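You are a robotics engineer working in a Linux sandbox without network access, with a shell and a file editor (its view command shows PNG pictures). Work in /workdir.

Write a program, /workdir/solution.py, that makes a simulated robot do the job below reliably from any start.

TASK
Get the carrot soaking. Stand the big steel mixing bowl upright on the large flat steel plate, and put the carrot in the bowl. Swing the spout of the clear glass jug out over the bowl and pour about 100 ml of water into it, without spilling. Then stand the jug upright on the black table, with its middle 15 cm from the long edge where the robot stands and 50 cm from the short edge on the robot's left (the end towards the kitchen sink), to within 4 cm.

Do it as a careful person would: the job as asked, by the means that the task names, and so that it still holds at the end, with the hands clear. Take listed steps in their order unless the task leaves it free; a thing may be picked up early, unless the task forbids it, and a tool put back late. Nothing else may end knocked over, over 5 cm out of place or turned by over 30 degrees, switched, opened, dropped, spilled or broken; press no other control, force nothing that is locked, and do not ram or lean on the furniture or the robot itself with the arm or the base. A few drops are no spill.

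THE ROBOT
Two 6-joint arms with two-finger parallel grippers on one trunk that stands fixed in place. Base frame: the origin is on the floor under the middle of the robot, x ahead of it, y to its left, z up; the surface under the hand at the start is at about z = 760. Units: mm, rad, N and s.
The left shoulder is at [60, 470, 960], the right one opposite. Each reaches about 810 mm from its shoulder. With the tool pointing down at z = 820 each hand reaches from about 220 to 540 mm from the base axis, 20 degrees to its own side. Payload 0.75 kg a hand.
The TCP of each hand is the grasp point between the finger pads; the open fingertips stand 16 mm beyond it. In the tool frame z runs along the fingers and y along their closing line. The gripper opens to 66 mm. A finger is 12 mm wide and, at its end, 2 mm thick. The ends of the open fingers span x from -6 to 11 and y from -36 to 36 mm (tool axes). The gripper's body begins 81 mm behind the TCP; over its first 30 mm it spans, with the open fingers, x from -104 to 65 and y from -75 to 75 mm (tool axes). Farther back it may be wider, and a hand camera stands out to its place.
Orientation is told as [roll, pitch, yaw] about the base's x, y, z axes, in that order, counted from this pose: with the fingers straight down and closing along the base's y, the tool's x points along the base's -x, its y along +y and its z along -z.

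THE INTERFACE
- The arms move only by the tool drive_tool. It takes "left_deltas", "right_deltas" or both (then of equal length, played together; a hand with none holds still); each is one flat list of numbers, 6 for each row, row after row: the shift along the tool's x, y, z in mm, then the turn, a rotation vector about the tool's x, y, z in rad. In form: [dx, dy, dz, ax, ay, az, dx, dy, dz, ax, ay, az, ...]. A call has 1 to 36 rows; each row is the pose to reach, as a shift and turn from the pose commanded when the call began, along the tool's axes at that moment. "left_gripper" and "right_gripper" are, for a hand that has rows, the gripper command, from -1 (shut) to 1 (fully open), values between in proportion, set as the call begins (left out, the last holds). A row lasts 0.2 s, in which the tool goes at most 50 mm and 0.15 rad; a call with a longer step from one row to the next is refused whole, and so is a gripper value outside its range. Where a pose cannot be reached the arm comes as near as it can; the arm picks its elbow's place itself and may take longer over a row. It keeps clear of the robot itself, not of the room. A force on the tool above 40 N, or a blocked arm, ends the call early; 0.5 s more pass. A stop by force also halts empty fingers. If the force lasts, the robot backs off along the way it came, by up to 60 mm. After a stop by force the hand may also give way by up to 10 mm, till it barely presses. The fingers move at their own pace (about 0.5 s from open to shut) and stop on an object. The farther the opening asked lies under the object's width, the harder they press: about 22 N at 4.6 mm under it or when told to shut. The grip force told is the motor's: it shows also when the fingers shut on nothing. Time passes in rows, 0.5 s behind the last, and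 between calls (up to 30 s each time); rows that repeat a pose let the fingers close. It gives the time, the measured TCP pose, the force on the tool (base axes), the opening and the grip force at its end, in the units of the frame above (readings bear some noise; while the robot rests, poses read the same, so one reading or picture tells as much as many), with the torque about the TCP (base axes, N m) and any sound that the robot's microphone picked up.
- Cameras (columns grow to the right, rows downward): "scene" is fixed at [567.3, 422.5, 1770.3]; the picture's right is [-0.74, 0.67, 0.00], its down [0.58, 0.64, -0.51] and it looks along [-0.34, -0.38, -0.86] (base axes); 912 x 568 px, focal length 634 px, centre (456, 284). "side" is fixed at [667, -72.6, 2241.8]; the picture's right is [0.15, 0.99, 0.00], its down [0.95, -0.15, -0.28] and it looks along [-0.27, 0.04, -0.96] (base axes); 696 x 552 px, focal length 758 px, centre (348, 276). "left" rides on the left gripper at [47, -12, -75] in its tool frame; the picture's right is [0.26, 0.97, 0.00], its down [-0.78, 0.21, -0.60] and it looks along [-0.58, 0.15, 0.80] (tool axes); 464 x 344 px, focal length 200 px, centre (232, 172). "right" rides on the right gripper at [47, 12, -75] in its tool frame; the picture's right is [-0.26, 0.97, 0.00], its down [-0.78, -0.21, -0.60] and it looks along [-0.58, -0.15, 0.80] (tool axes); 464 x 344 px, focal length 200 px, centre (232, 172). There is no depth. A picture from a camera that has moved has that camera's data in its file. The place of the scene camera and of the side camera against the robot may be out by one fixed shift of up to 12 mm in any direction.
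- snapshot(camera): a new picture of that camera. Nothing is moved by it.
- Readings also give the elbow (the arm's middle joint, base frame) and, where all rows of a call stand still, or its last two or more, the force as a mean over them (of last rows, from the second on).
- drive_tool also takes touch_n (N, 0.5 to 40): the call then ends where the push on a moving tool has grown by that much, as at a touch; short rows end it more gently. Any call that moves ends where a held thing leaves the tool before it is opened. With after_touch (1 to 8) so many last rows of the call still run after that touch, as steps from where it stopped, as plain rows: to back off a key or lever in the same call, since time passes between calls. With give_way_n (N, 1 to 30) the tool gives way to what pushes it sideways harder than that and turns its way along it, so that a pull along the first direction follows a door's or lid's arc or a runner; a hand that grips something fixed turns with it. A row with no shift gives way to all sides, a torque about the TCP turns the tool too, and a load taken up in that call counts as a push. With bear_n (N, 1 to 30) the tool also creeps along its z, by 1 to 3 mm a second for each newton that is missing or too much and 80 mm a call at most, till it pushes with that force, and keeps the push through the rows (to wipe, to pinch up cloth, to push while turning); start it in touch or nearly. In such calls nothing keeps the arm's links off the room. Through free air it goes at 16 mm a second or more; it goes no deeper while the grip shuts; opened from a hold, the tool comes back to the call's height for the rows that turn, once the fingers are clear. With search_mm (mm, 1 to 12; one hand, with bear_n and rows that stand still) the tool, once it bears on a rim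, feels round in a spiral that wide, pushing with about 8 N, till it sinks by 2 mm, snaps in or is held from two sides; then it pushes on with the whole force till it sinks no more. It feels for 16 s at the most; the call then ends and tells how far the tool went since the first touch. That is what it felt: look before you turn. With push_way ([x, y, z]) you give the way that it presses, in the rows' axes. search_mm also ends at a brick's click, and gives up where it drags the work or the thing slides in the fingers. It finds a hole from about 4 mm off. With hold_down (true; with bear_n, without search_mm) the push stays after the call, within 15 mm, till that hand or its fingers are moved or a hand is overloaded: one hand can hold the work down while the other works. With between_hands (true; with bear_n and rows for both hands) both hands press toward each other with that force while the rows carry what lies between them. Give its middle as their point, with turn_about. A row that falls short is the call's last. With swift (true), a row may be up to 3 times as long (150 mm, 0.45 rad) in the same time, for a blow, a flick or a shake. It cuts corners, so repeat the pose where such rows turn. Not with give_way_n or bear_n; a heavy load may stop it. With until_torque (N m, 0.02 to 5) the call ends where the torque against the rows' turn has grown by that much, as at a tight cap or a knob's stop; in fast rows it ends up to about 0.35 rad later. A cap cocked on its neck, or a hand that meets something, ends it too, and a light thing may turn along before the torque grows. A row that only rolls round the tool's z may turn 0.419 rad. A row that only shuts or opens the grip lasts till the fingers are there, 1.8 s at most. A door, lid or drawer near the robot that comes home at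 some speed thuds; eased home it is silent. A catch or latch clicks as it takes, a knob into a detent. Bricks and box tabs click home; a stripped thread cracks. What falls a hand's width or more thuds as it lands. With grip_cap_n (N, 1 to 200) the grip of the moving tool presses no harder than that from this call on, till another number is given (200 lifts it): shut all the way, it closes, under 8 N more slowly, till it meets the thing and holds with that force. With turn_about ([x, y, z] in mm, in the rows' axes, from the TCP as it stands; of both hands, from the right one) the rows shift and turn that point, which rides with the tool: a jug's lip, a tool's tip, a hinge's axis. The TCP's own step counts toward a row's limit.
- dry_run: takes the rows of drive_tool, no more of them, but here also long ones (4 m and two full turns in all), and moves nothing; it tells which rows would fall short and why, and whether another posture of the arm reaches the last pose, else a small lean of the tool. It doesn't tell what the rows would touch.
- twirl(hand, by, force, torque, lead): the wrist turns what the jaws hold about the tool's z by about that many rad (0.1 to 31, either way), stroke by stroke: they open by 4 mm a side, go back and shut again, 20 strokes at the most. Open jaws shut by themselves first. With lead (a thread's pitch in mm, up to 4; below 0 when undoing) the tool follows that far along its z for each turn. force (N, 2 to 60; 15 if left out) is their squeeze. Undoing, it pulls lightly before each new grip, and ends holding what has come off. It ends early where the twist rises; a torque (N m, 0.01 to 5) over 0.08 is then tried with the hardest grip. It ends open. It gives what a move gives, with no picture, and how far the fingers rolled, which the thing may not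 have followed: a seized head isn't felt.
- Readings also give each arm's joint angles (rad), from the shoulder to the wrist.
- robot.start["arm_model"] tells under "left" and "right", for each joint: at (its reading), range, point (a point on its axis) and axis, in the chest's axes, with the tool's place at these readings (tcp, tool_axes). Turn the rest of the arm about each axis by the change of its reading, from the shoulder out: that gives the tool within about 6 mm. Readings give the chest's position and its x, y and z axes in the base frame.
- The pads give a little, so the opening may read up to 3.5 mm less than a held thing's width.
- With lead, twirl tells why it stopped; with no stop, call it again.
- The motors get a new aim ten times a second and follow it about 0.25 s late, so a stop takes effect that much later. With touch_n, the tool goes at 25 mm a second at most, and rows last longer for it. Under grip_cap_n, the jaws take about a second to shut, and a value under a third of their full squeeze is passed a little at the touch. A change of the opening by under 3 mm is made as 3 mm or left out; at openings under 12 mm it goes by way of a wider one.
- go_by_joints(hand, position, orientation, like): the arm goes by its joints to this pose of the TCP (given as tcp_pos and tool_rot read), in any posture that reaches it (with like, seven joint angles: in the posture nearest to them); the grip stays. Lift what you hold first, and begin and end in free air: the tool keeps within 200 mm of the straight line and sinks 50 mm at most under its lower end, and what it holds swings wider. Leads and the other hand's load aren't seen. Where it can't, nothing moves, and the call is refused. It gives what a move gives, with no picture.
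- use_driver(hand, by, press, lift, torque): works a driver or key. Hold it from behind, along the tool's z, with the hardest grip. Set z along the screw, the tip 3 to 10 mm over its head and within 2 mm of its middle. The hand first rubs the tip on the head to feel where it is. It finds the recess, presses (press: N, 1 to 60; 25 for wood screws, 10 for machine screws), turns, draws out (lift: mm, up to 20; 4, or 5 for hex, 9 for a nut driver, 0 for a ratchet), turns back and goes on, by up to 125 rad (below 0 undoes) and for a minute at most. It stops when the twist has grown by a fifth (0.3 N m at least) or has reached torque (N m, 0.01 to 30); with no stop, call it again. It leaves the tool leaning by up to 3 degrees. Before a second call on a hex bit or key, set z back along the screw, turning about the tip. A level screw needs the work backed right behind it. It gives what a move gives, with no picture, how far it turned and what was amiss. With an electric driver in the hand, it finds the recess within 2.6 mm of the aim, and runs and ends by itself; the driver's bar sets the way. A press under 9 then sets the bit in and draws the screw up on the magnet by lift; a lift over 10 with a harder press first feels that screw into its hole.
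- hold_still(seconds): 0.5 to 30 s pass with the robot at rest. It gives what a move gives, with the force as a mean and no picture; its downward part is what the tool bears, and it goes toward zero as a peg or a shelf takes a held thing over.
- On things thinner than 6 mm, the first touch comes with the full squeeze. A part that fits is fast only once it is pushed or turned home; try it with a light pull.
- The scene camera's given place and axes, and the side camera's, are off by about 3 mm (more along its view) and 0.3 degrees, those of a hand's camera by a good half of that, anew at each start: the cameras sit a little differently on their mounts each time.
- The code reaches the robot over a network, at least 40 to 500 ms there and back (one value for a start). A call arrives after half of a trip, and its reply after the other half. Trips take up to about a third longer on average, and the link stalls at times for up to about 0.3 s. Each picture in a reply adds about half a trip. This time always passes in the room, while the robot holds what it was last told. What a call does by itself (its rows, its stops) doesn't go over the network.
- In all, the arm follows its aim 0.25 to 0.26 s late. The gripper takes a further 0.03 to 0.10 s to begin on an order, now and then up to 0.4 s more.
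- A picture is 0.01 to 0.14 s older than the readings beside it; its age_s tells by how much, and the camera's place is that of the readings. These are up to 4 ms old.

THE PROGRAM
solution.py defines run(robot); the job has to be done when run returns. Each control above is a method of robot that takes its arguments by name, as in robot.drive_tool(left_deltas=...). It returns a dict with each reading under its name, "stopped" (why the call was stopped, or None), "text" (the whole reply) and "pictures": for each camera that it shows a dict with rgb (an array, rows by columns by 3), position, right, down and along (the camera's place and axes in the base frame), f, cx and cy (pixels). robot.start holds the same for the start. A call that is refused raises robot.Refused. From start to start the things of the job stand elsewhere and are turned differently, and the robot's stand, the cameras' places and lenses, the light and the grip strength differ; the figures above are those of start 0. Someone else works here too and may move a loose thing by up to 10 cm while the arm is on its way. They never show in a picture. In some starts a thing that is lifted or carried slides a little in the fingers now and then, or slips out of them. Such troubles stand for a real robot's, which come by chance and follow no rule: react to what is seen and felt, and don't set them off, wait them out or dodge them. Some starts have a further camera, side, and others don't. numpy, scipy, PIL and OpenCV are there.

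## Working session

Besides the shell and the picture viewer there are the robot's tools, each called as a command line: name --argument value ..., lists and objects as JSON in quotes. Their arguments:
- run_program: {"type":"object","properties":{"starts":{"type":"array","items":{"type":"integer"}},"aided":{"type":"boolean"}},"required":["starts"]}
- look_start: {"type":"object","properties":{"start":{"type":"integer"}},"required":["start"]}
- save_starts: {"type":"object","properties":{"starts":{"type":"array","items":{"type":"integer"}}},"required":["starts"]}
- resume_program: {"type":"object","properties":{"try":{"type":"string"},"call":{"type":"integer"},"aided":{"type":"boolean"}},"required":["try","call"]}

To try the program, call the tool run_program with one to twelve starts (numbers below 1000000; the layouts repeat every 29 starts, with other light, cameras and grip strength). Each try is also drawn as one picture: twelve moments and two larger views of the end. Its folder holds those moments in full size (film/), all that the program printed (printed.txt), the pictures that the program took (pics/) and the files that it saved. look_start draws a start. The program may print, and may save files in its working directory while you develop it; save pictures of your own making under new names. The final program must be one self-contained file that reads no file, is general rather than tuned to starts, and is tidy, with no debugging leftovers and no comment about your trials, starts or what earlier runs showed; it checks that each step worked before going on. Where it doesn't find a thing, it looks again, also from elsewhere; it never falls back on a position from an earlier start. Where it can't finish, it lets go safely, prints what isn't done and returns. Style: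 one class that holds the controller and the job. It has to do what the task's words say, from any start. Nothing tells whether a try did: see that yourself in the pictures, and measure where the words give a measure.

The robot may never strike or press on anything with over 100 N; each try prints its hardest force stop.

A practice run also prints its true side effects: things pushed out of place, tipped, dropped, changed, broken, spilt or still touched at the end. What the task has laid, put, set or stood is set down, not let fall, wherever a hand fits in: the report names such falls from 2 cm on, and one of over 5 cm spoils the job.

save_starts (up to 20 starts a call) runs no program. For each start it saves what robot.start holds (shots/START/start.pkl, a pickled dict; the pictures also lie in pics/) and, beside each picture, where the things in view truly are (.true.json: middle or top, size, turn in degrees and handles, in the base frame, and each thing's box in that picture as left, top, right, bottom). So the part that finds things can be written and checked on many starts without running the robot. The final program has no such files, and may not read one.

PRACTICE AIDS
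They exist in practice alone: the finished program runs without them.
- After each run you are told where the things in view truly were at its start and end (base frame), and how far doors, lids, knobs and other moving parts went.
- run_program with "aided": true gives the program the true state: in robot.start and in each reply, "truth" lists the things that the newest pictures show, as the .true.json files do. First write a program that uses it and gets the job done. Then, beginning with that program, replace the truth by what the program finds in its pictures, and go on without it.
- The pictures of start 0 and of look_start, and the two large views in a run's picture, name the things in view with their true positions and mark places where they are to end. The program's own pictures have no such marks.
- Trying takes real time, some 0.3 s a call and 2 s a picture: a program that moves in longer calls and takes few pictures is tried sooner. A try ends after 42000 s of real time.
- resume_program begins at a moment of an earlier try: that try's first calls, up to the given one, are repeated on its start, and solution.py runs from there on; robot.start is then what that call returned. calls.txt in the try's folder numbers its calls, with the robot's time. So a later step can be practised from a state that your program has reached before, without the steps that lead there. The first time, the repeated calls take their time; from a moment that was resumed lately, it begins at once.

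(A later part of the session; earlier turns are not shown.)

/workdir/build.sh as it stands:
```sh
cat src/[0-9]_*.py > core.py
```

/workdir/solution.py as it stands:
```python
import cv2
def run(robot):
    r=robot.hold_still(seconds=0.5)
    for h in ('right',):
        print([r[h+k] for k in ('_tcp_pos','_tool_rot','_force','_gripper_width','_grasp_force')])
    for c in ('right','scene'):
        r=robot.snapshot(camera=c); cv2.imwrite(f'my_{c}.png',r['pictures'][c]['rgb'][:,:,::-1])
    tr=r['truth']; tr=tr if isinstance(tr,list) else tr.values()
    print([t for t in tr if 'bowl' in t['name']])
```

View /workdir/v/m.png

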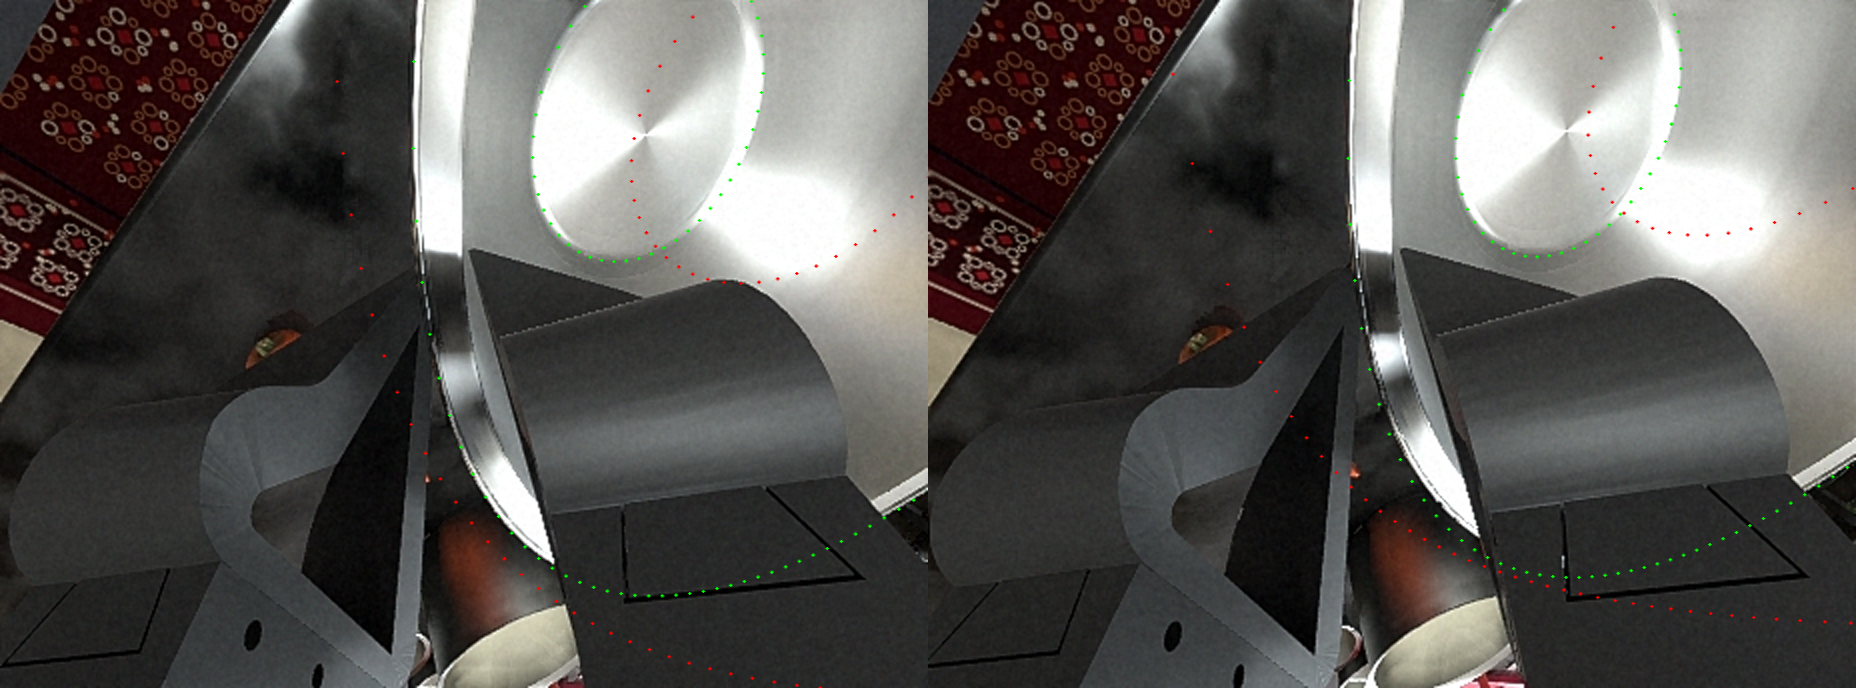

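```bash
cd /workdir && sh build.sh && cp core.py solution.py && wc -l solution.py && sed -n 1,420p solution.py
```

```text
1219 solution.py
"""Get the carrot soaking: bowl on the plate, carrot in the bowl, 100 ml of water, jug to its place.

Lengths are in mm and angles in rad. The arms' readings are a few degrees off, so each thing is
measured with a hand camera right before the hand acts on it, and the result is looked at afterwards.
"""
from types import SimpleNamespace as Record

import cv2
import numpy as np
from scipy.interpolate import CubicSpline
from scipy.ndimage import gaussian_filter1d, map_coordinates
from scipy.spatial.transform import Rotation

# ---------------------------------------------------------------- geometry

X, Y, Z = np.eye(3)
FLAT = np.array([1.0, 1.0, 0.0])
DOWN = np.diag([-1.0, 1.0, -1.0])
DEG = np.pi / 180


def unit(v):
    return np.asarray(v, float) / np.linalg.norm(v)


def heading(angle):
    return np.array([np.cos(angle), np.sin(angle), 0.0])


def bearing(v):
    return np.arctan2(v[1], v[0])


def apart(a, b):
    """Distance between two points as seen from above."""
    return float(np.hypot(a[0] - b[0], a[1] - b[1]))


def at_height(point, z):
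    return np.array([point[0], point[1], z], float)


def turn(vector):
    return Rotation.from_rotvec(vector).as_matrix()


def turn_vector(matrix):
    return Rotation.from_matrix(matrix).as_rotvec()


def angle_between(a, b):
    return float(np.arccos(np.clip(unit(a) @ unit(b), -1, 1)))


def frame(z, x):
    """Axes (as columns) with z as given and x as near as can be to the given one."""
    z = unit(z)
    x = unit(x - z * (x @ z))
    return np.column_stack([x, np.cross(z, x), z])


def circle(radius, z=0.0, count=72):
    """Points of a level circle and the tangents there."""
    a = np.arange(count) * 2 * np.pi / count
    return np.c_[radius * np.cos(a), radius * np.sin(a), np.full(count, z)], np.c_[-np.sin(a), np.cos(a), 0 * a]


# ---------------------------------------------------------------- the things

TABLE = 760.0
TABLE_AREA = (np.array([190.0, -720.0]), np.array([560.0, 640.0]))
GOAL_FROM_NEAR, GOAL_FROM_LEFT = 150.0, 500.0
STOVE = 300.0                # how far the stove's front stands behind the near edge
WANTED_ML = 100.0


def outline(rings, height, tube=0.0, mouth=None):
    """The edges of a round thing: each ring's outer one, and its inner one too if the rings are tubes."""
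    points, tangents = (np.vstack(part) for part in zip(*(circle(*ring) for ring in rings)))
    if tube:
        points, tangents = np.vstack([points, points]), np.vstack([tangents, -tangents])
    return Record(points=points, tangents=tangents, height=height, tube=tube, mouth=mouth)


# A thing's place is the middle of what shows best: a steel rim, or the two white rings on the jug's neck.
PLATE = outline([(124.6, 0.0, 72), (113.4, -14.5, 48)], TABLE + 22, mouth=116.0)
BOWL = outline([(130.2, 0.0, 120), (57.3, -118.0, 48)], TABLE + 121, mouth=117.0)
JUG = outline([(47.7, -5.4, 48), (47.7, 5.4, 48)], TABLE + 192, tube=2.2)
PLATE_THICKNESS = 4.0
ON_PLATE = 52.0              # how far off the plate's middle the bowl still stands flat

# The bowl's inside as (height over its floor, radius).
BOWL_DEPTH = 118.0
BOWL_INSIDE = np.array([(0, 57.3), (10, 72), (25, 86), (50, 102), (80, 114), (118, 121)])
POOL_RADII = np.arange(35.0, 90.0, 0.5)
POOL_ML = np.array([(54, 15), (57.3, 35), (61, 75), (63.5, 105), (66.5, 137), (70.5, 170), (90, 450)])
PUDDLE_ML = 10.0
ML_PER_TILT = 38 / DEG       # what the pouring jug gives as it tilts on

# The jug's wall as (height over the rings, radius), its handle as (distance from the axis, height).
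JUG_WALL = np.array([(-192, 50), (-162, 58), (-122, 62), (-77, 56), (-52, 50), (-24, 45), (28, 50), (34, 60)])
JUG_HULL = np.vstack([circle(np.interp(z, *JUG_WALL.T), z, 24)[0] for z in np.linspace(-192, 34, 24)])
JUG_HANDLE = CubicSpline(np.arange(6), [(58, 6), (70, 7), (89, -2), (103, -20), (109, -42), (107, -67)])(
    np.linspace(0, 4, 24))
JUG_LIP = np.array([58.0, 0.0, 34.0])
JUG_MIDDLE = 13.0            # from its axis towards the handle
JUG_GRIP = 31 * DEG          # how far round from the handle its neck is pinched
JUG_CARRIED = TABLE + 352    # the rings' height when the foot clears the bowl
SWUNG_OUT = 62 * DEG         # the tilt from which on the lip is over the bowl

CARROT_LENGTH = 167.0
CARROT_GRIP = 62.0           # from its thick end
CARROT_HELD = TABLE + 21     # the TCP's height when the fingertips just clear the table

# What the left hand's fingers cover in its camera's picture, open and shut; the right hand mirrors it.
OPEN_FINGERS = [[(0, 124), (170, 107), (171, 136), (72, 305), (20, 344), (0, 344)],
                [(288, 136), (304, 137), (410, 203), (464, 220), (464, 344), (328, 344), (316, 300)]]
SHUT_FINGERS = [[(0, 344), (60, 240), (62, 180), (100, 148), (160, 146), (226, 120), (245, 122), (270, 158),
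                 (330, 190), (400, 195), (428, 235), (424, 290), (464, 344)]]


# ---------------------------------------------------------------- pictures

# How far a fit may shift and tilt: for a fresh camera, for a levelled one, and for a thing in the fingers.
LOOSE = (40.0, 40.0, 10.0, 4 * DEG, 4 * DEG)
LEVELLED = (40.0, 40.0, 3.0, 0.7 * DEG, 0.7 * DEG)
HELD = (3.0, 3.0, 3.0, 5 * DEG, 5 * DEG)
EDGE_BLUR = 2.0              # pixels by which the bright floor spreads over the dark table's edge


def prepare(picture, fingers=()):
    """A picture with its camera's data, a grey copy and the pixels that no finger covers."""
    rgb = picture["rgb"].astype(np.float32)
    free = np.zeros(rgb.shape[:2], np.uint8)
    free[3:-3, 3:-3] = 1
    for finger in fingers:
        cv2.fillPoly(free, [np.int32(finger)], 0)
    axes = np.array([picture[k] for k in ("right", "down", "along")], float)
    return Record(rgb=rgb, grey=cv2.GaussianBlur(rgb.mean(2), (0, 0), 0.6), free=free, axes=axes,
                  eye=np.array(picture["position"], float), f=picture["f"],
                  centre=np.array([picture["cx"], picture["cy"]]) - 0.5)


def project(view, points):
    """Pixels and depths of points."""
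    local = (points - view.eye) @ view.axes.T
    depth = np.maximum(local[..., 2], 1.0)
    return view.centre + view.f * local[..., :2] / depth[..., None], depth


def cast(view, pixels, z):
    """Where the rays through pixels meet the level plane at height z."""
    xy = (np.asarray(pixels, float) - view.centre) / view.f
    rays = xy @ view.axes[:2] + view.axes[2]
    return view.eye + rays * (z - view.eye[2]) / np.minimum(rays[..., 2:], -1e-3)


def sample(image, pixels, order=1, mode="nearest"):
    return map_coordinates(image, [pixels[..., 1], pixels[..., 0]], order=order, mode=mode)


def in_sight(view, pixels):
    return sample(view.free, pixels, 0, "constant") > 0


def off_axis(view, points, middle):
    """How far from the middle of a level circle the sight lines to points pass through its plane."""
    crossing = cast(view, project(view, points)[0], middle[2])
    return np.linalg.norm(crossing - middle, axis=-1)


def hide(view, points, margin=3):
    """The view without what the hull of these points covers."""
    free = view.free.copy()
    hull = cv2.convexHull(np.int32(np.clip(project(view, points)[0], -2000, 2000)))
    cv2.fillPoly(free, [hull], 0)
    cv2.polylines(free, [hull], True, 0, 2 * margin)
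    return Record(**{**vars(view), "free": free})


def trace(view, shape, points, tangents):
    """A shape's edges in the picture: pixels, normals from bright to dark, pixels a mm, and which are in sight."""
    pixels, depth = project(view, points)
    along = project(view, points + 0.1 * tangents)[0] - pixels
    along /= np.linalg.norm(along, axis=-1, keepdims=True) + 1e-9
    normals, scale = np.stack([-along[..., 1], along[..., 0]], -1), view.f / depth
    covered = False
    if shape.tube:
        rings = np.split(pixels, 4, axis=-2)
        gap = ((np.concatenate(rings[::-1], axis=-2) - pixels) * normals).sum(-1)
        covered = (gap > 0) & (gap < 2 * shape.tube * scale + 2)
        pixels = pixels + normals * shape.tube * scale[..., None]
    return pixels, normals, scale, in_sight(view, pixels) & ~np.array(covered)


def contrast(view, pixels, normals, span=1.0):
    """How much the brightness falls across pixels."""
    inner, outer = sample(view.grey, pixels - span * normals), sample(view.grey, pixels + span * normals)
    return (inner - outer) / (0.5 * (inner + outer) + 25)


def fit_outline(view, shape, position, rot, doubt=LOOSE, pivot=None):
    """Moves a shape's outline onto the picture by three shifts and two tilts, each held back by its doubt.

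    The tilts are about the camera unless a pivot is given. Gives the pose, the covariance of its height and tilts,
    the share of the outline that is in sight and the share of that which fits.
    """
    pivot = view.eye if pivot is None else pivot
    change, stiffness = np.zeros(5), np.diag(0.5 / np.array(doubt)) ** 2
    for span in (5.0, 3.5, 2.5, 2.0, 2.0, 2.0):
        tilt = turn(rot[:, :2] @ change[3:])
        middle, axes = pivot + change[:3] + tilt @ (position - pivot), tilt @ rot
        points = middle + shape.points @ axes.T
        pixels, normals, scale, seen = trace(view, shape, points, shape.tangents @ axes.T)
        if shape.mouth:
            seen &= (shape.points[:, 2] == 0) | (off_axis(view, points, middle) < shape.mouth)
        offsets = np.linspace(-1, 1, 33) * span * np.maximum(scale, 1.0)[:, None]
        response = contrast(view, pixels[:, None] + normals[:, None] * offsets[..., None], normals[:, None])
        best = np.argmax(response * (1 - 0.3 * np.linspace(-1, 1, 33) ** 2), axis=1)
        rows = np.arange(len(best))
        miss, strength = offsets[rows, best], np.clip(response[rows, best] / 0.25, 0, 1) * seen
        slope = (normals @ view.axes[:2] - np.outer((normals * (pixels - view.centre)).sum(1) / view.f, view.axes[2]))
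        slope *= scale[:, None]
        jacobian = np.c_[slope, np.cross(points - pivot - change[:3], slope) @ rot[:, :2]]
        step, tolerance = np.zeros(5), np.maximum(0.6 * scale, 0.7)
        for softness in (8, 3, 1.5, 1):
            weight = 0.25 * strength / (1 + ((miss - jacobian @ step) / (softness * tolerance)) ** 2)
            normal = jacobian.T @ (weight[:, None] * jacobian) + stiffness
            step = np.linalg.solve(normal, jacobian.T @ (weight * miss) - stiffness @ change)
        change += step
    fits = (np.abs(miss - jacobian @ step) < 1.5 * tolerance) & (strength > 0.3)
    tilt = turn(rot[:, :2] @ change[3:])
    lever = np.eye(5)[2:]
    lever[0, 3:] = np.cross(rot[:, :2].T, position - pivot)[:, 2]
    return Record(position=pivot + change[:3] + tilt @ (position - pivot), rot=tilt @ rot,
                  spread=0.25 * lever @ np.linalg.solve(normal, lever.T), seen=in_sight(view, pixels).mean(),
                  fit=fits.sum() / max(seen.sum(), 1))


def best_fit(fits, least=0.68):
    """The fit with the most to show for it, or None if that is too little."""
    fit = max(fits, key=lambda f: f.fit * f.seen / (f.seen + 0.3), default=None)
    return fit if fit and fit.fit > least and fit.seen > 0.15 else None


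def edge_scores(view, shape, places, rot, span):
    """How well the shape's outline lies on edges of the picture at each of these places."""
    points, tangents, scores = shape.points[::3] @ rot.T, shape.tangents[::3] @ rot.T, []
    for part in np.array_split(places, 1 + len(places) // 4000):
        pixels, normals, _, seen = trace(view, shape, part[:, None] + points, tangents)
        response = np.tanh(contrast(view, pixels, normals, span) / 0.3)
        scores.append((response * seen).sum(1) / (seen.sum(1) + 0.4 * len(points)))
    return np.concatenate(scores)


def fits_around(view, shape, place, height, doubt):
    """Fits a shape that shows about at this place, from the tilts of the camera that suit it best."""
    steps = np.linspace(-1, 1, 5)
    pixels = project(view, place)[0] + np.stack(np.meshgrid(steps, steps), -1).reshape(-1, 2) * 3.5
    rays, guesses = cast(view, pixels, height) - view.eye, []
    for a, b in np.stack(np.meshgrid(steps, steps), -1).reshape(-1, 2) * 1.5 * doubt[3]:
        rot = turn([a, b, 0.0])
        drops = height - view.eye[2] + np.array([-1.0, 0.0, 1.0]) * doubt[2]
        places = view.eye + (rays / (rays @ rot[:, 2:]) * drops[:, None, None]).reshape(-1, 3)
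        scores = edge_scores(view, shape, places, rot, 1.3)
        guesses.append((scores.max(), places[np.argmax(scores)], rot))
    return [fit_outline(view, shape, *guess[1:], doubt) for guess in sorted(guesses, key=lambda g: -g[0])[:4]]


def search_outline(view, shape, near=None, within=0.0, doubt=LOOSE):
    """Looks for an upright thing all over the table, or around a place. Gives the best fit or None."""
    low, high = (TABLE_AREA if near is None else (near[:2] - within, near[:2] + within))
    height = shape.height if near is None else near[2]
    pitch = np.clip(2.2 * (view.eye[2] - height) / view.f, 2.5, 6.0)
    grid = np.stack(np.meshgrid(np.arange(low[0], high[0], pitch), np.arange(low[1], high[1], pitch),
                                height + doubt[2] * np.array([-2.0, 0.0, 2.0])), -1).reshape(-1, 3)
    if near is None:
        grid = grid[np.all(np.abs(project(view, grid)[0] - view.centre) < view.centre + 50, axis=1)]
    if not len(grid):
        return None
    scores, fits = edge_scores(view, shape, grid, np.eye(3), 1.8), []
    for _ in range(4):
        place = grid[np.argmax(scores)]
        scores[np.linalg.norm(grid - place, axis=1) < 15] = -1
        fits += fits_around(view, shape, place, height, doubt)
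    return best_fit([f for f in fits if abs(f.position[2] - height) < 60 and f.rot[2, 2] > np.cos(12 * DEG)])


def search_held(view, shape, position, rot, tcp):
    """Looks for a thing that may have swung about the fingertips. Gives the best fit or None."""
    angles = np.mgrid[-24:25:6, -24:25:6, -6:7:6].reshape(3, -1).T
    swings = [turn(rot @ a * DEG) for a in angles if np.abs(a * [1, 1, 3]).sum() < 31]
    return best_fit([fit_outline(view, shape, tcp + s @ (position - tcp), s @ rot, HELD, tcp) for s in swings], 0.5)


def orange(view):
    """The pixels that have a carrot's colour."""
    hue, saturation, value = cv2.split(cv2.cvtColor(cv2.GaussianBlur(view.rgb, (0, 0), 0.7), cv2.COLOR_RGB2HSV))
    return np.uint8((hue > 4) & (hue < 32) & ((saturation > 0.48) | (saturation * value > 72)) & (value > 95))


def find_carrot(view, z=TABLE + 14):
    """The orange patch of a carrot's build: where to grip it, the way to its thick end, and if it shows whole."""
    mask = cv2.morphologyEx(orange(view), cv2.MORPH_CLOSE, np.ones((5, 5), np.uint8)) & view.free
    count, labels = cv2.connectedComponents(mask)
    border, found = cv2.dilate(1 - view.free, np.ones((3, 3), np.uint8)) > 0, []
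    for label in range(1, count):
        patch = np.uint8(labels == label)
        if patch.sum() < 60:
            continue
        rows, columns = np.nonzero(cv2.fillPoly(patch, [cv2.convexHull(cv2.findNonZero(patch))], 1))
        points = cast(view, np.c_[columns, rows], z)
        areas = project(view, points)[1] ** 3 / (view.f ** 2 * (view.eye[2] - z))
        middle = areas @ points / areas.sum()
        way = np.linalg.eigh(np.cov(points.T, aweights=areas))[1][:, 2]
        along = (points - middle) @ way
        if along.max() > -along.min():
            way, along = -way, -along
        length = np.ptp(along)
        on_table = np.all(middle[:2] > TABLE_AREA[0]) and np.all(middle[:2] < TABLE_AREA[1])
        if on_table and 50 < length < 215 and 10 < areas.sum() / length < 38:
            whole = length > 135 and not border[rows, columns].any()
            grip = middle + way * ((along.max() + along.min() + CARROT_LENGTH) / 2 - CARROT_GRIP)
            found.append(Record(position=grip if whole else middle, way=way, whole=whole, area=areas.sum()))
    return max(found, key=lambda carrot: carrot.area, default=None)


def handle_scores(view, jug):
    """For each whole degree of bearing, how much the picture shows the jug's handle there."""
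    out = np.stack([heading(a * DEG) for a in range(360)])[:, None] @ jug.rot.T
    across = np.cross(jug.rot[:, 2], out)
    line = jug.position + out * JUG_HANDLE[:, :1] + JUG_HANDLE[:, 1:] * jug.rot[:, 2]
    pixels = [project(view, line + offset * across)[0] for offset in (-10.0, -5.0, 5.0, 10.0)]
    a, b, c, d = (sample(view.grey, p) for p in pixels)
    seen = in_sight(view, pixels[0]) & in_sight(view, pixels[3])
    one, other = (np.tanh(4 * (inner - outer) / (0.5 * (inner + outer) + 25)) for inner, outer in ((b, a), (c, d)))
    band = np.minimum(one, other).clip(0) + 0.25 * (np.abs(one) + np.abs(other))
    return gaussian_filter1d((band * seen).sum(1) / (seen.sum(1) + 5), 1.5, mode="wrap")


def warm_pixels(view):
    """How much warmer than the grey table each pixel is, from 0 to 1."""
    red, _, blue = cv2.split(view.rgb)
    tint = np.log((red + 12) / (blue + 12))
    pixels = project(view, np.mgrid[290:490:5, -700:760:5, TABLE:TABLE + 1].reshape(3, -1).T)[0]
    on_table = sample(tint, pixels[in_sight(view, pixels)])
    return np.clip((tint - (np.percentile(on_table, 25) if len(on_table) else 0) - 0.06) / 0.15, 0, 1)


def find_edge(view, middle, outward, reach, length):
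    """The straight line near a place where the grey table ends and the warm floor begins, or None."""
    warmth, offsets, best = warm_pixels(view), np.arange(-reach, reach, 2.0), None
    for angle in outward + np.arange(-12, 12.1, 0.5) * DEG:
        out = heading(angle)
        grid = middle + offsets[:, None, None] * out + np.arange(-length, length, 6.0)[:, None] * np.cross(Z, out)
        pixels = project(view, grid)[0]
        warm, seen = sample(warmth, pixels), in_sight(view, pixels)
        inner = np.maximum(*(sum(np.roll(warm, k, 0) for k in band) / len(band) for band in ((1, 2), range(3, 12))))
        outer = sum(np.roll(warm, -k, 0) for k in (1, 2, 3)) / 3
        seen &= np.roll(seen, 11, 0) & np.roll(seen, -3, 0)
        scores = ((outer - inner) * seen).sum(1)[11:-3] / (seen.sum(1)[11:-3] + 15)
        if scores.max() > (best.score if best else 0.22):
            best = Record(point=middle + offsets[11 + np.argmax(scores)] * out, out=out, score=scores.max())
    if best:
        best.point += best.out * EDGE_BLUR * np.linalg.norm(best.point - view.eye) / view.f
    return best


def near_edge(view):
    return find_edge(view, np.array([245.0, view.eye[1], TABLE]), np.pi, 130, 400)


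def find_goal(view):
    """The jug's place, measured off from the table's near and left edges, or None."""
    near = near_edge(view)
    left = near and find_edge(view, at_height([near.point[0] + 170, 890.0], TABLE), np.pi / 2, 200, 170)
    if not left or abs(near.out @ left.out) > np.sin(5 * DEG):
        return None
    offsets = [near.out @ near.point - GOAL_FROM_NEAR, left.out @ left.point - GOAL_FROM_LEFT, TABLE]
    return np.linalg.solve([near.out, left.out, Z], offsets)


def wall_tint(view, bowl):
    """How blue the bowl's inside looks on a grid of radii and bearings; NaN where something is in the way."""
    heights = np.interp(POOL_RADII, BOWL_INSIDE[:, 1], BOWL_INSIDE[:, 0])
    rings = np.stack([circle(r, h - BOWL_DEPTH, 120)[0] for r, h in zip(POOL_RADII, heights)])
    points = bowl.position + rings @ bowl.rot.T
    pixels = project(view, points)[0]
    red, _, blue = (sample(channel, pixels) for channel in cv2.split(cv2.GaussianBlur(view.rgb, (0, 0), 0.7)))
    carrot = cv2.dilate(orange(view), np.ones((7, 7), np.uint8))
    seen = in_sight(view, pixels) & (sample(carrot, pixels, 0) == 0) & (off_axis(view, points, bowl.position) < 117)
    return np.where(seen & (np.maximum(red, blue) < 245), np.log((blue + 10) / (red + 10)), np.nan)


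def pool_volume(dry, wet):
    """The ml of water in the bowl, from where its blue tint ends on the wall; a puddle tints only the floor."""
    profile = np.ma.median(np.ma.masked_invalid(wet - dry), axis=1).filled(0.0)
    falls = -gaussian_filter1d(profile, 3.0, order=1, mode="nearest") * (POOL_RADII > BOWL_INSIDE[0, 1] - 3)
    edge = int(np.argmax(falls))
    around = slice(max(edge - 6, 0), edge + 7)
    if profile[:edge].mean() - profile[edge:].mean() > 0.025 and falls[around].sum() > 0.02:
        radius = np.average(POOL_RADII[around], weights=falls[around].clip(0))
        return float(np.interp(radius, *POOL_ML.T))
    return PUDDLE_ML * (profile[POOL_RADII < 55].mean() - profile[POOL_RADII > 70].mean() > 0.012)


# ---------------------------------------------------------------- the arms

HANDS = ("left", "right")
SIDE = {"left": 1, "right": -1}
OTHER = {"left": "right", "right": "left"}
JOINTS = [0, 1, 3, 4, 5, 6]
WRIST = 200.0                # from the TCP back to the middle of the wrist
STRETCH = 565.0              # from shoulder to wrist; farther out, friction reads as a collision
LOADED_STRETCH = 550.0       # the same with the jug in the hand
FOLDED = 215.0               # with the wrist any nearer, the arm meets itself
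TOUCH = 16.0                 # N; an upward force beyond what friction shows
STICTION = np.array([0.004, 0.013, 0.009, 0.004, 0.0055, 0.0045])   # how far each joint trails its command
```

```bash
cd /workdir && sed -n 420,820p solution.py
```

```text
def read_arm(start, hand):
    model, chest = start["arm_model"][hand], np.array(start["chest position"])
    axes = np.array(model["axis"])[JOINTS]
    return Record(at=np.array(model["at"])[JOINTS], limits=np.array(model["range"])[JOINTS],
                  points=np.array(model["point"])[JOINTS] + chest, axes=axes / np.linalg.norm(axes, axis=1)[:, None],
                  shoulder=np.array(model["point"][1]) + chest, tcp=np.array(model["tcp"]) + chest,
                  rot=Rotation.from_matrix(np.array(model["tool_axes"]).T).as_matrix())


def forward(arm, joints):
    """The TCP's place and axes at these joint angles, and each joint's point and axis."""
    rot, shift, points, axes = np.eye(3), np.zeros(3), [], []
    for point, axis, angle in zip(arm.points, arm.axes, joints - arm.at):
        points.append(rot @ point + shift)
        axes.append(rot @ axis)
        step = cv2.Rodrigues(axis * angle)[0]
        shift, rot = shift + rot @ (point - step @ point), rot @ step
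    return rot @ arm.tcp + shift, rot @ arm.rot, np.array(points), np.array(axes)


def inverse(arm, position, rot, joints):
    """Joint angles for a pose, starting from the given ones, and by how much they miss it."""
    for _ in range(40):
        now, axes_now, points, axes = forward(arm, joints)
        miss = np.r_[position - now, WRIST * turn_vector(rot @ axes_now.T)]
        if np.linalg.norm(miss) < 0.1:
            break
        jacobian = np.vstack([np.cross(axes, now - points).T, WRIST * axes.T])
        step = np.linalg.solve(jacobian.T @ jacobian + 30 * np.eye(6), jacobian.T @ miss)
        joints = np.clip(joints + step / max(1.0, np.abs(step).max() / 0.4), *arm.limits.T)
    return joints, float(np.linalg.norm(miss))


def posture(arm, position, rot):
    """Joint angles for a pose with the elbow up and the wrist bent down, and by how much they miss it."""
    out = position - WRIST * rot[:, 2] - arm.shoulder
    swing = arm.axes[0, 2] * bearing(out)
    tries = [inverse(arm, position, rot, np.array([swing, 0.2, 1.5, 0.0, 1.4, roll])) for roll in (0.0, 2.1, -2.1)]
    return min(tries, key=lambda t: t[1] + 100 * (t[0][4] < 0) + 0.1 * abs(t[0][3]))


def offset_prior(arm):
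    """Covariance of the joints' offsets: they turn the tool by some degrees but shift the TCP only a little."""
    tcp, _, points, axes = forward(arm, arm.at)
    to_joints = np.linalg.inv(np.vstack([np.cross(axes, tcp - points).T, axes.T]))
    return to_joints @ np.diag([4, 4, 7] + [2.5 * DEG] * 3) ** 2 @ to_joints.T + np.eye(6) * (0.2 * DEG) ** 2


def stretch(arm, position, rot):
    return float(np.linalg.norm(position - WRIST * rot[:, 2] - arm.shoulder))


def strides(start, end, step, swing):
    """How many rows lie between two poses if a row may shift by step and turn by swing."""
    return max(np.linalg.norm(end[0] - start[0]) / step, np.linalg.norm(turn_vector(end[1] @ start[1].T)) / swing)


def between(start, end, step, swing):
    """The rows' poses on the straight way to the end."""
    (p0, r0), (p1, r1) = start, end
    rotation = turn_vector(r1 @ r0.T)
    shares = np.linspace(0, 1, 1 + max(1, int(np.ceil(strides(start, end, step, swing)))))[1:]
    return [(p0 + share * (p1 - p0), turn(share * rotation) @ r0) for share in shares]


def camera_pose(eye, target, tool_x, side):
    """The tool's pose that shows the target from there, in the part of the picture above the fingers."""
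    sight = np.array([-0.25, 0.1 * side, 1.0])
    rot = frame(target - eye, tool_x) @ frame(sight, X).T
    return eye - rot @ np.array([47.0, -12.0 * side, -75.0]), rot


def pinch(middle, angle, radius, lean):
    """The tool's pose that pinches a round wall from above at this bearing, with the hand leaning outward."""
    out = heading(angle)
    return middle + radius * out, frame(-np.cos(lean) * Z - np.sin(lean) * out, np.cross(out, Z))


def backed(pose, distance):
    return pose[0] - distance * pose[1][:, 2], pose[1]


def shifted(pose, shift):
    return pose[0] + shift, pose[1]


def upright(rot):
    return frame(Z, rot[:, 0])


# ---------------------------------------------------------------- the controller and the job

class Trouble(Exception):
    """A step could not be done."""


class CarrotSoak:
    def __init__(self, robot):
        self.robot = robot
        self.state = robot.start
        self.read_arms = {hand: read_arm(robot.start, hand) for hand in HANDS}
        self.arms = {hand: read_arm(robot.start, hand) for hand in HANDS}
        self.doubt = {hand: offset_prior(self.arms[hand]) for hand in HANDS}
        self.lead = {hand: np.zeros(6) for hand in HANDS}
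        self.held = {}
        self.bowl = {}
        self.poured = 0.0
        self.plate = self.stove_line = self.carrot = self.jug = self.goal = self.dry = None

    # ------------------------------------------------------------ moving

    def read_pose(self, hand):
        rot = Rotation.from_euler("xyz", self.state[f"{hand}_tool_rot"]).as_matrix() @ DOWN
        return np.array(self.state[f"{hand}_tcp_pos"], float), rot

    def joints(self, hand):
        read = np.array(self.state[f"{hand}_joint angles"])[JOINTS]
        return inverse(self.read_arms[hand], *self.read_pose(hand), read)[0]

    def pose(self, hand):
        """Where the tool is, with the joints' offsets that the pictures have shown so far."""
        return forward(self.arms[hand], self.joints(hand))[:2]

    def opening(self, hand):
        return self.state[f"{hand}_gripper_width"]

    def follow(self, hand, path):
        """Drives through closely spaced poses, leading each joint by its stiction. False if the arm was stopped."""
        arm = self.arms[hand]
        for first in range(0, len(path), 34):
            joints, lead, rows = self.joints(hand), self.lead[hand], []
            origin, axes = forward(self.read_arms[hand], joints + lead)[:2]
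            for position, rot in path[first:first + 34]:
                ahead, miss = inverse(arm, position, rot, joints)
                if miss > 25:
                    raise Trouble(f"the {hand} hand can't reach {np.round(position)}")
                lead = np.clip(lead + np.clip(4 * (ahead - joints), -STICTION, STICTION), -STICTION, STICTION)
                joints = ahead
                position, rot = forward(self.read_arms[hand], joints + lead)[:2]
                rows += [*(axes.T @ (position - origin)), *turn_vector(axes.T @ rot)]
            self.state = self.robot.drive_tool(**{f"{hand}_deltas": [float(v) for v in rows]})
            self.lead[hand] = lead
            if self.state["stopped"]:
                self.lead[hand] = np.zeros(6)
            if hand in self.held and self.opening(hand) < 1.5:
                raise Trouble(f"the {self.held.pop(hand).name} has slipped out of the fingers")
            if self.state["stopped"]:
                return False
        return True

    def move(self, hand, *poses, step=25.0, swing=0.1):
        """Goes through the poses on straight lines; after a stop it goes on more slowly, but not against a thing."""
        poses = list(poses)
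        for _ in range(3):
            path, ends, last = [], [], self.pose(hand)
            for pose in poses:
                path += between(last, pose, step, swing)
                ends.append(len(path))
                last = pose
            start = self.pose(hand)
            if self.follow(hand, path):
                return
            done = np.argmin([strides(self.pose(hand), pose, step, swing) for pose in path])
            poses = [pose for pose, end in zip(poses, ends) if end > done]
            if strides(start, self.pose(hand), 8.0, 0.03) < 1:
                break
            step, swing = 0.6 * step, 0.6 * swing
        raise Trouble(f"the {hand} hand is held up: {self.state['stopped']}")

    def settle(self, hand, pose, step=10.0):
        """Goes to a pose, and makes up for what the soft joints leave."""
        for _ in range(3):
            self.move(hand, pose, step=step, swing=0.04)
            if strides(self.pose(hand), pose, 2.5, 1 * DEG) < 1:
                return

    def travel(self, hand, position, rot, step=35.0, swing=0.12):
        """Goes through free air by the joints, so that the wrist turns the way it can, and never sags."""
        arm = self.arms[hand]
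        goal = posture(arm, position, rot)[0]
        for _ in range(3):
            joints, height, count = self.joints(hand), self.pose(hand)[0][2], 12
            for _ in range(2):
                path = []
                for share in np.linspace(0, 1, count + 1):
                    p, r = forward(arm, joints + share * (goal - joints))[:2]
                    path.append((at_height(p, max(p[2], height + share * (position[2] - height))), r))
                pace = max(strides(a, b, step, swing) for a, b in zip(path, path[1:]))
                count = max(1, int(np.ceil(count * pace)))
            if self.follow(hand, path[1:]):
                return
            step, swing = 0.6 * step, 0.6 * swing
        raise Trouble(f"the {hand} arm is held up on its way")

    def grip(self, hand, opening, rows=5):
        """Sets the fingers' opening in mm; 0 squeezes."""
        for _ in range(3 if opening else 1):
            self.state = self.robot.drive_tool(**{f"{hand}_deltas": [0.0] * 6 * rows,
                                                  f"{hand}_gripper": float(np.clip(opening / 33 - 1, -1, 1))})
            if not self.state["stopped"]:
                return
            self.lead[hand] = np.zeros(6)

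    def wait(self, seconds):
        self.state = self.robot.hold_still(seconds=seconds)

    # ------------------------------------------------------------ looking

    def look(self, hand):
        picture = dict(self.robot.snapshot(camera=hand)["pictures"][hand])
        (read, read_rot), (true, true_rot) = self.read_pose(hand), self.pose(hand)
        fix = true_rot @ read_rot.T
        picture["position"] = true + fix @ (np.array(picture["position"]) - read)
        for axis in ("right", "down", "along"):
            picture[axis] = fix @ picture[axis]
        fingers = OPEN_FINGERS if self.opening(hand) > 55 else SHUT_FINGERS
        return prepare(picture, [[(u if hand == "left" else 463 - u, v) for u, v in finger] for finger in fingers])

    def learn(self, hand, view, point, rows, error, noise):
        """Corrects the joints' offsets, and the view, by how far a point's height and the axes are seen to be out.

        rows picks from the point's height and the turns about x, y and z. Gives the correction as a function.
        """
        arm, joints = self.arms[hand], self.joints(hand)
        before, before_rot, points, axes = forward(arm, joints)
        effect = np.vstack([np.cross(axes, point - points)[:, 2], axes.T])[rows]
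        spread = effect @ self.doubt[hand] @ effect.T + noise
        if error @ np.linalg.solve(spread, error) < 25:
            gain = self.doubt[hand] @ effect.T @ np.linalg.inv(spread)
            self.doubt[hand] = self.doubt[hand] - gain @ effect @ self.doubt[hand]
            arm.at = arm.at - gain @ error
        after, after_rot = forward(arm, joints)[:2]
        fix = after_rot @ before_rot.T
        view.eye, view.axes = after + fix @ (view.eye - before), view.axes @ fix.T
        return lambda position, rot: (after + fix @ (position - before), fix @ rot)

    def level(self, hand, view, fit, height):
        """Learns from a thing that stands upright at a known height."""
        if fit.fit > 0.8 and fit.seen > 0.4:
            error = np.r_[height - fit.position[2], np.cross(fit.rot[:, 2], Z)[:2]]
            noise = 4 * fit.spread + np.diag([3, 0.6 * DEG, 0.6 * DEG]) ** 2
            fit.position, fit.rot = self.learn(hand, view, fit.position, [0, 1, 2], error, noise)(fit.position, fit.rot)

    def square(self, hand, view, shape, fit):
        """Learns from the table's near edge, which the robot faces squarely."""
        edge = near_edge(hide(view, fit.position + shape.points) if fit else view)
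        if edge and edge.score > 0.38:
            correct = self.learn(hand, view, edge.point, [3], np.array([-bearing(-edge.out)]), (1.2 * DEG) ** 2)
            if fit:
                fit.position, fit.rot = correct(fit.position, fit.rot)

    def hover(self, hand, spot, height, tool_x=-X):
        """Brings the camera over a spot, or as near to that as the arm reaches with ease."""
        arm = self.arms[hand]
        home = unit((arm.shoulder - spot) * FLAT)
        for back in range(0, 400, 10):
            eye = at_height(spot + back * home, max(height - 0.3 * back, 1120.0))
            pose = camera_pose(eye, spot, tool_x, SIDE[hand])
            if stretch(arm, *pose) < STRETCH - 15 and posture(arm, *pose)[1] < 20:
                return self.travel(hand, *pose)
        raise Trouble(f"the {hand} camera can't get over {np.round(spot)}")

    def watch(self, hand, spot):
        """Looks at the bowl's place from the robot's side, leaving the room above it to the other hand."""
        arm, spot = self.arms[hand], at_height(spot, TABLE + 60)
        away = 255 if hand == "left" else 215
        for angle in np.arange(165, 120, -5) * DEG * SIDE[hand]:
            pose = camera_pose(spot + away * heading(angle) + 290 * Z, spot, -heading(angle), SIDE[hand])
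            if stretch(arm, *pose) < STRETCH and posture(arm, *pose)[1] < 1:
                break
        if strides(self.pose(hand), pose, 25.0, 0.1) > 1:
            self.travel(hand, *pose)
        return self.look(hand)

    def park(self, hand):
        position, rot = self.pose(hand)
        if position[2] < 1010:
            self.move(hand, backed((position, rot), min(60, 1010 - position[2])))
            self.travel(hand, at_height(self.pose(hand)[0] + 40 * unit(self.arms[hand].shoulder - position), 1040), rot)
        self.travel(hand, np.array([300.0, 480.0 * SIDE[hand], 1130.0]), DOWN)

    def spots(self, hand, guess):
        """Where to look for a thing: where it was last seen, then along the table within this hand's reach."""
        sweep = [np.array([350.0, y * SIDE[hand], TABLE]) for y in (120, 330, -80, 520)]
        return sweep if guess is None else [guess] + sorted(sweep, key=lambda spot: apart(spot, guess))

    def standing_height(self, shape, position):
        on_plate = shape is BOWL and self.plate is not None and apart(position, self.plate) < 80
        return shape.height + PLATE_THICKNESS * on_plate

    def locate(self, hand, shape, name, guess, height):
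        """Finds a standing thing and measures it from above."""
        for spot in self.spots(hand, guess):
            for _ in range(3):
                self.hover(hand, at_height(spot, shape.height), height)
                view = self.look(hand)
                fit = search_outline(view, shape)
                if fit is None:
                    break
                if fit.seen > 0.55 and apart(fit.position, spot) < 70:
                    self.level(hand, view, fit, self.standing_height(shape, fit.position))
                    self.square(hand, view, shape, fit)
                    return view, fit
                spot = fit.position
        raise Trouble(f"I don't find the {name}")

    # ------------------------------------------------------------ holding

    def take(self, hand, name, pose, thing, widths):
        """Shuts the fingers at a pose and notes how the thing sits in them."""
        self.settle(hand, pose)
        if np.linalg.norm(self.pose(hand)[0] - pose[0]) > 15:
            raise Trouble(f"the {hand} hand doesn't get to the {name}")
        self.grip(hand, 0, 7)
        if not widths[0] < self.opening(hand) < widths[1]:
            raise Trouble(f"the fingers have missed the {name}")
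        self.held[hand] = Record(name=name, home=(thing.position, upright(thing.rot)))
        self.note_held(hand, thing, pose)

    def note_held(self, hand, thing, pose=None):
        position, rot = pose or self.pose(hand)
        self.held[hand].position, self.held[hand].rot = rot.T @ (thing.position - position), rot.T @ thing.rot

    def held_pose(self, hand):
        position, rot = self.pose(hand)
        return position + rot @ self.held[hand].position, rot @ self.held[hand].rot

    def held_tilt(self, hand):
        return angle_between(self.held_pose(hand)[1][:, 2], Z)

    def holding(self, hand, position, rot):
        """The tool's pose that has the held thing at this pose."""
        tool = rot @ self.held[hand].rot.T
        return position - tool @ self.held[hand].position, tool

    def check_held(self, hand, shape):
        """Measures how the held thing sits now. False if the picture doesn't tell."""
        fit = search_held(self.look(hand), shape, *self.held_pose(hand), self.pose(hand)[0])
        if fit:
            self.note_held(hand, fit)
        return bool(fit)

    def set_down(self, hand, position, rot, opening):
        """Lowers the held thing until it stands, opens the fingers and draws them out."""
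        self.settle(hand, self.holding(hand, position + 12 * Z, rot))
        for _ in range(2):
            self.move(hand, self.holding(hand, position - 3 * Z, rot), step=4.0, swing=0.02)
        del self.held[hand]
        self.grip(hand, opening)
        self.move(hand, backed(self.pose(hand), 75), step=12.0)

    # ------------------------------------------------------------ the bowl

    def sight_plate(self, bowl=None):
        """Measures the plate with the left camera, and the bowl if that is over it. Gives both fits."""
        view = self.watch("left", self.plate)
        if bowl is None:
            plate = search_outline(view, PLATE, self.plate, 130)
            if plate:
                self.level("left", view, plate, PLATE.height)
                self.square("left", view, PLATE, plate)
                edge = near_edge(view)
                if edge:
                    edge_x = plate.position[0] + (edge.point - plate.position) @ edge.out / edge.out[0]
                    self.stove_line = edge_x + STOVE
        else:
            bowl = search_outline(view, BOWL, bowl, 60)
            if not bowl:
                raise Trouble("I don't see the bowl over the plate")
            past = hide(view, bowl.position + BOWL.points @ bowl.rot.T)
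            plate = search_outline(past, PLATE, self.plate, 130, LEVELLED)
        if not plate or plate.seen < 0.25:
            return None, bowl
        self.plate = at_height(plate.position, PLATE.height)
        return plate, bowl

    def sight_bowl(self, hand):
        """Measures the standing bowl from the side, and tells the other hand if it has been moved."""
        known = self.bowl.get(hand, self.bowl.get(OTHER[hand]))
        for _ in range(3):
            view = self.watch(hand, known)
            bowl = search_outline(view, BOWL, known, 130)
            if not bowl:
                break
            moved = bowl.position - known
            if hand in self.bowl and np.linalg.norm(moved) > 25:
                self.bowl[OTHER[hand]] = self.bowl.get(OTHER[hand], known) + moved
            self.level(hand, view, bowl, BOWL.height + PLATE_THICKNESS)
            self.bowl[hand] = known = bowl.position
            if np.linalg.norm(moved) < 40:
                return view, bowl
        raise Trouble("I don't see the bowl on the plate")

    def take_bowl(self):
        """Pinches the bowl's wall on the side of the shoulder, or farther round where that would fold the arm up."""
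        guess = self.bowl.get("right", np.array([350.0, -200.0, TABLE]))
        bowl = self.locate("right", BOWL, "bowl", guess, 1190)[1]
        self.bowl["right"] = bowl.position

        def grip_pose(twist):
```

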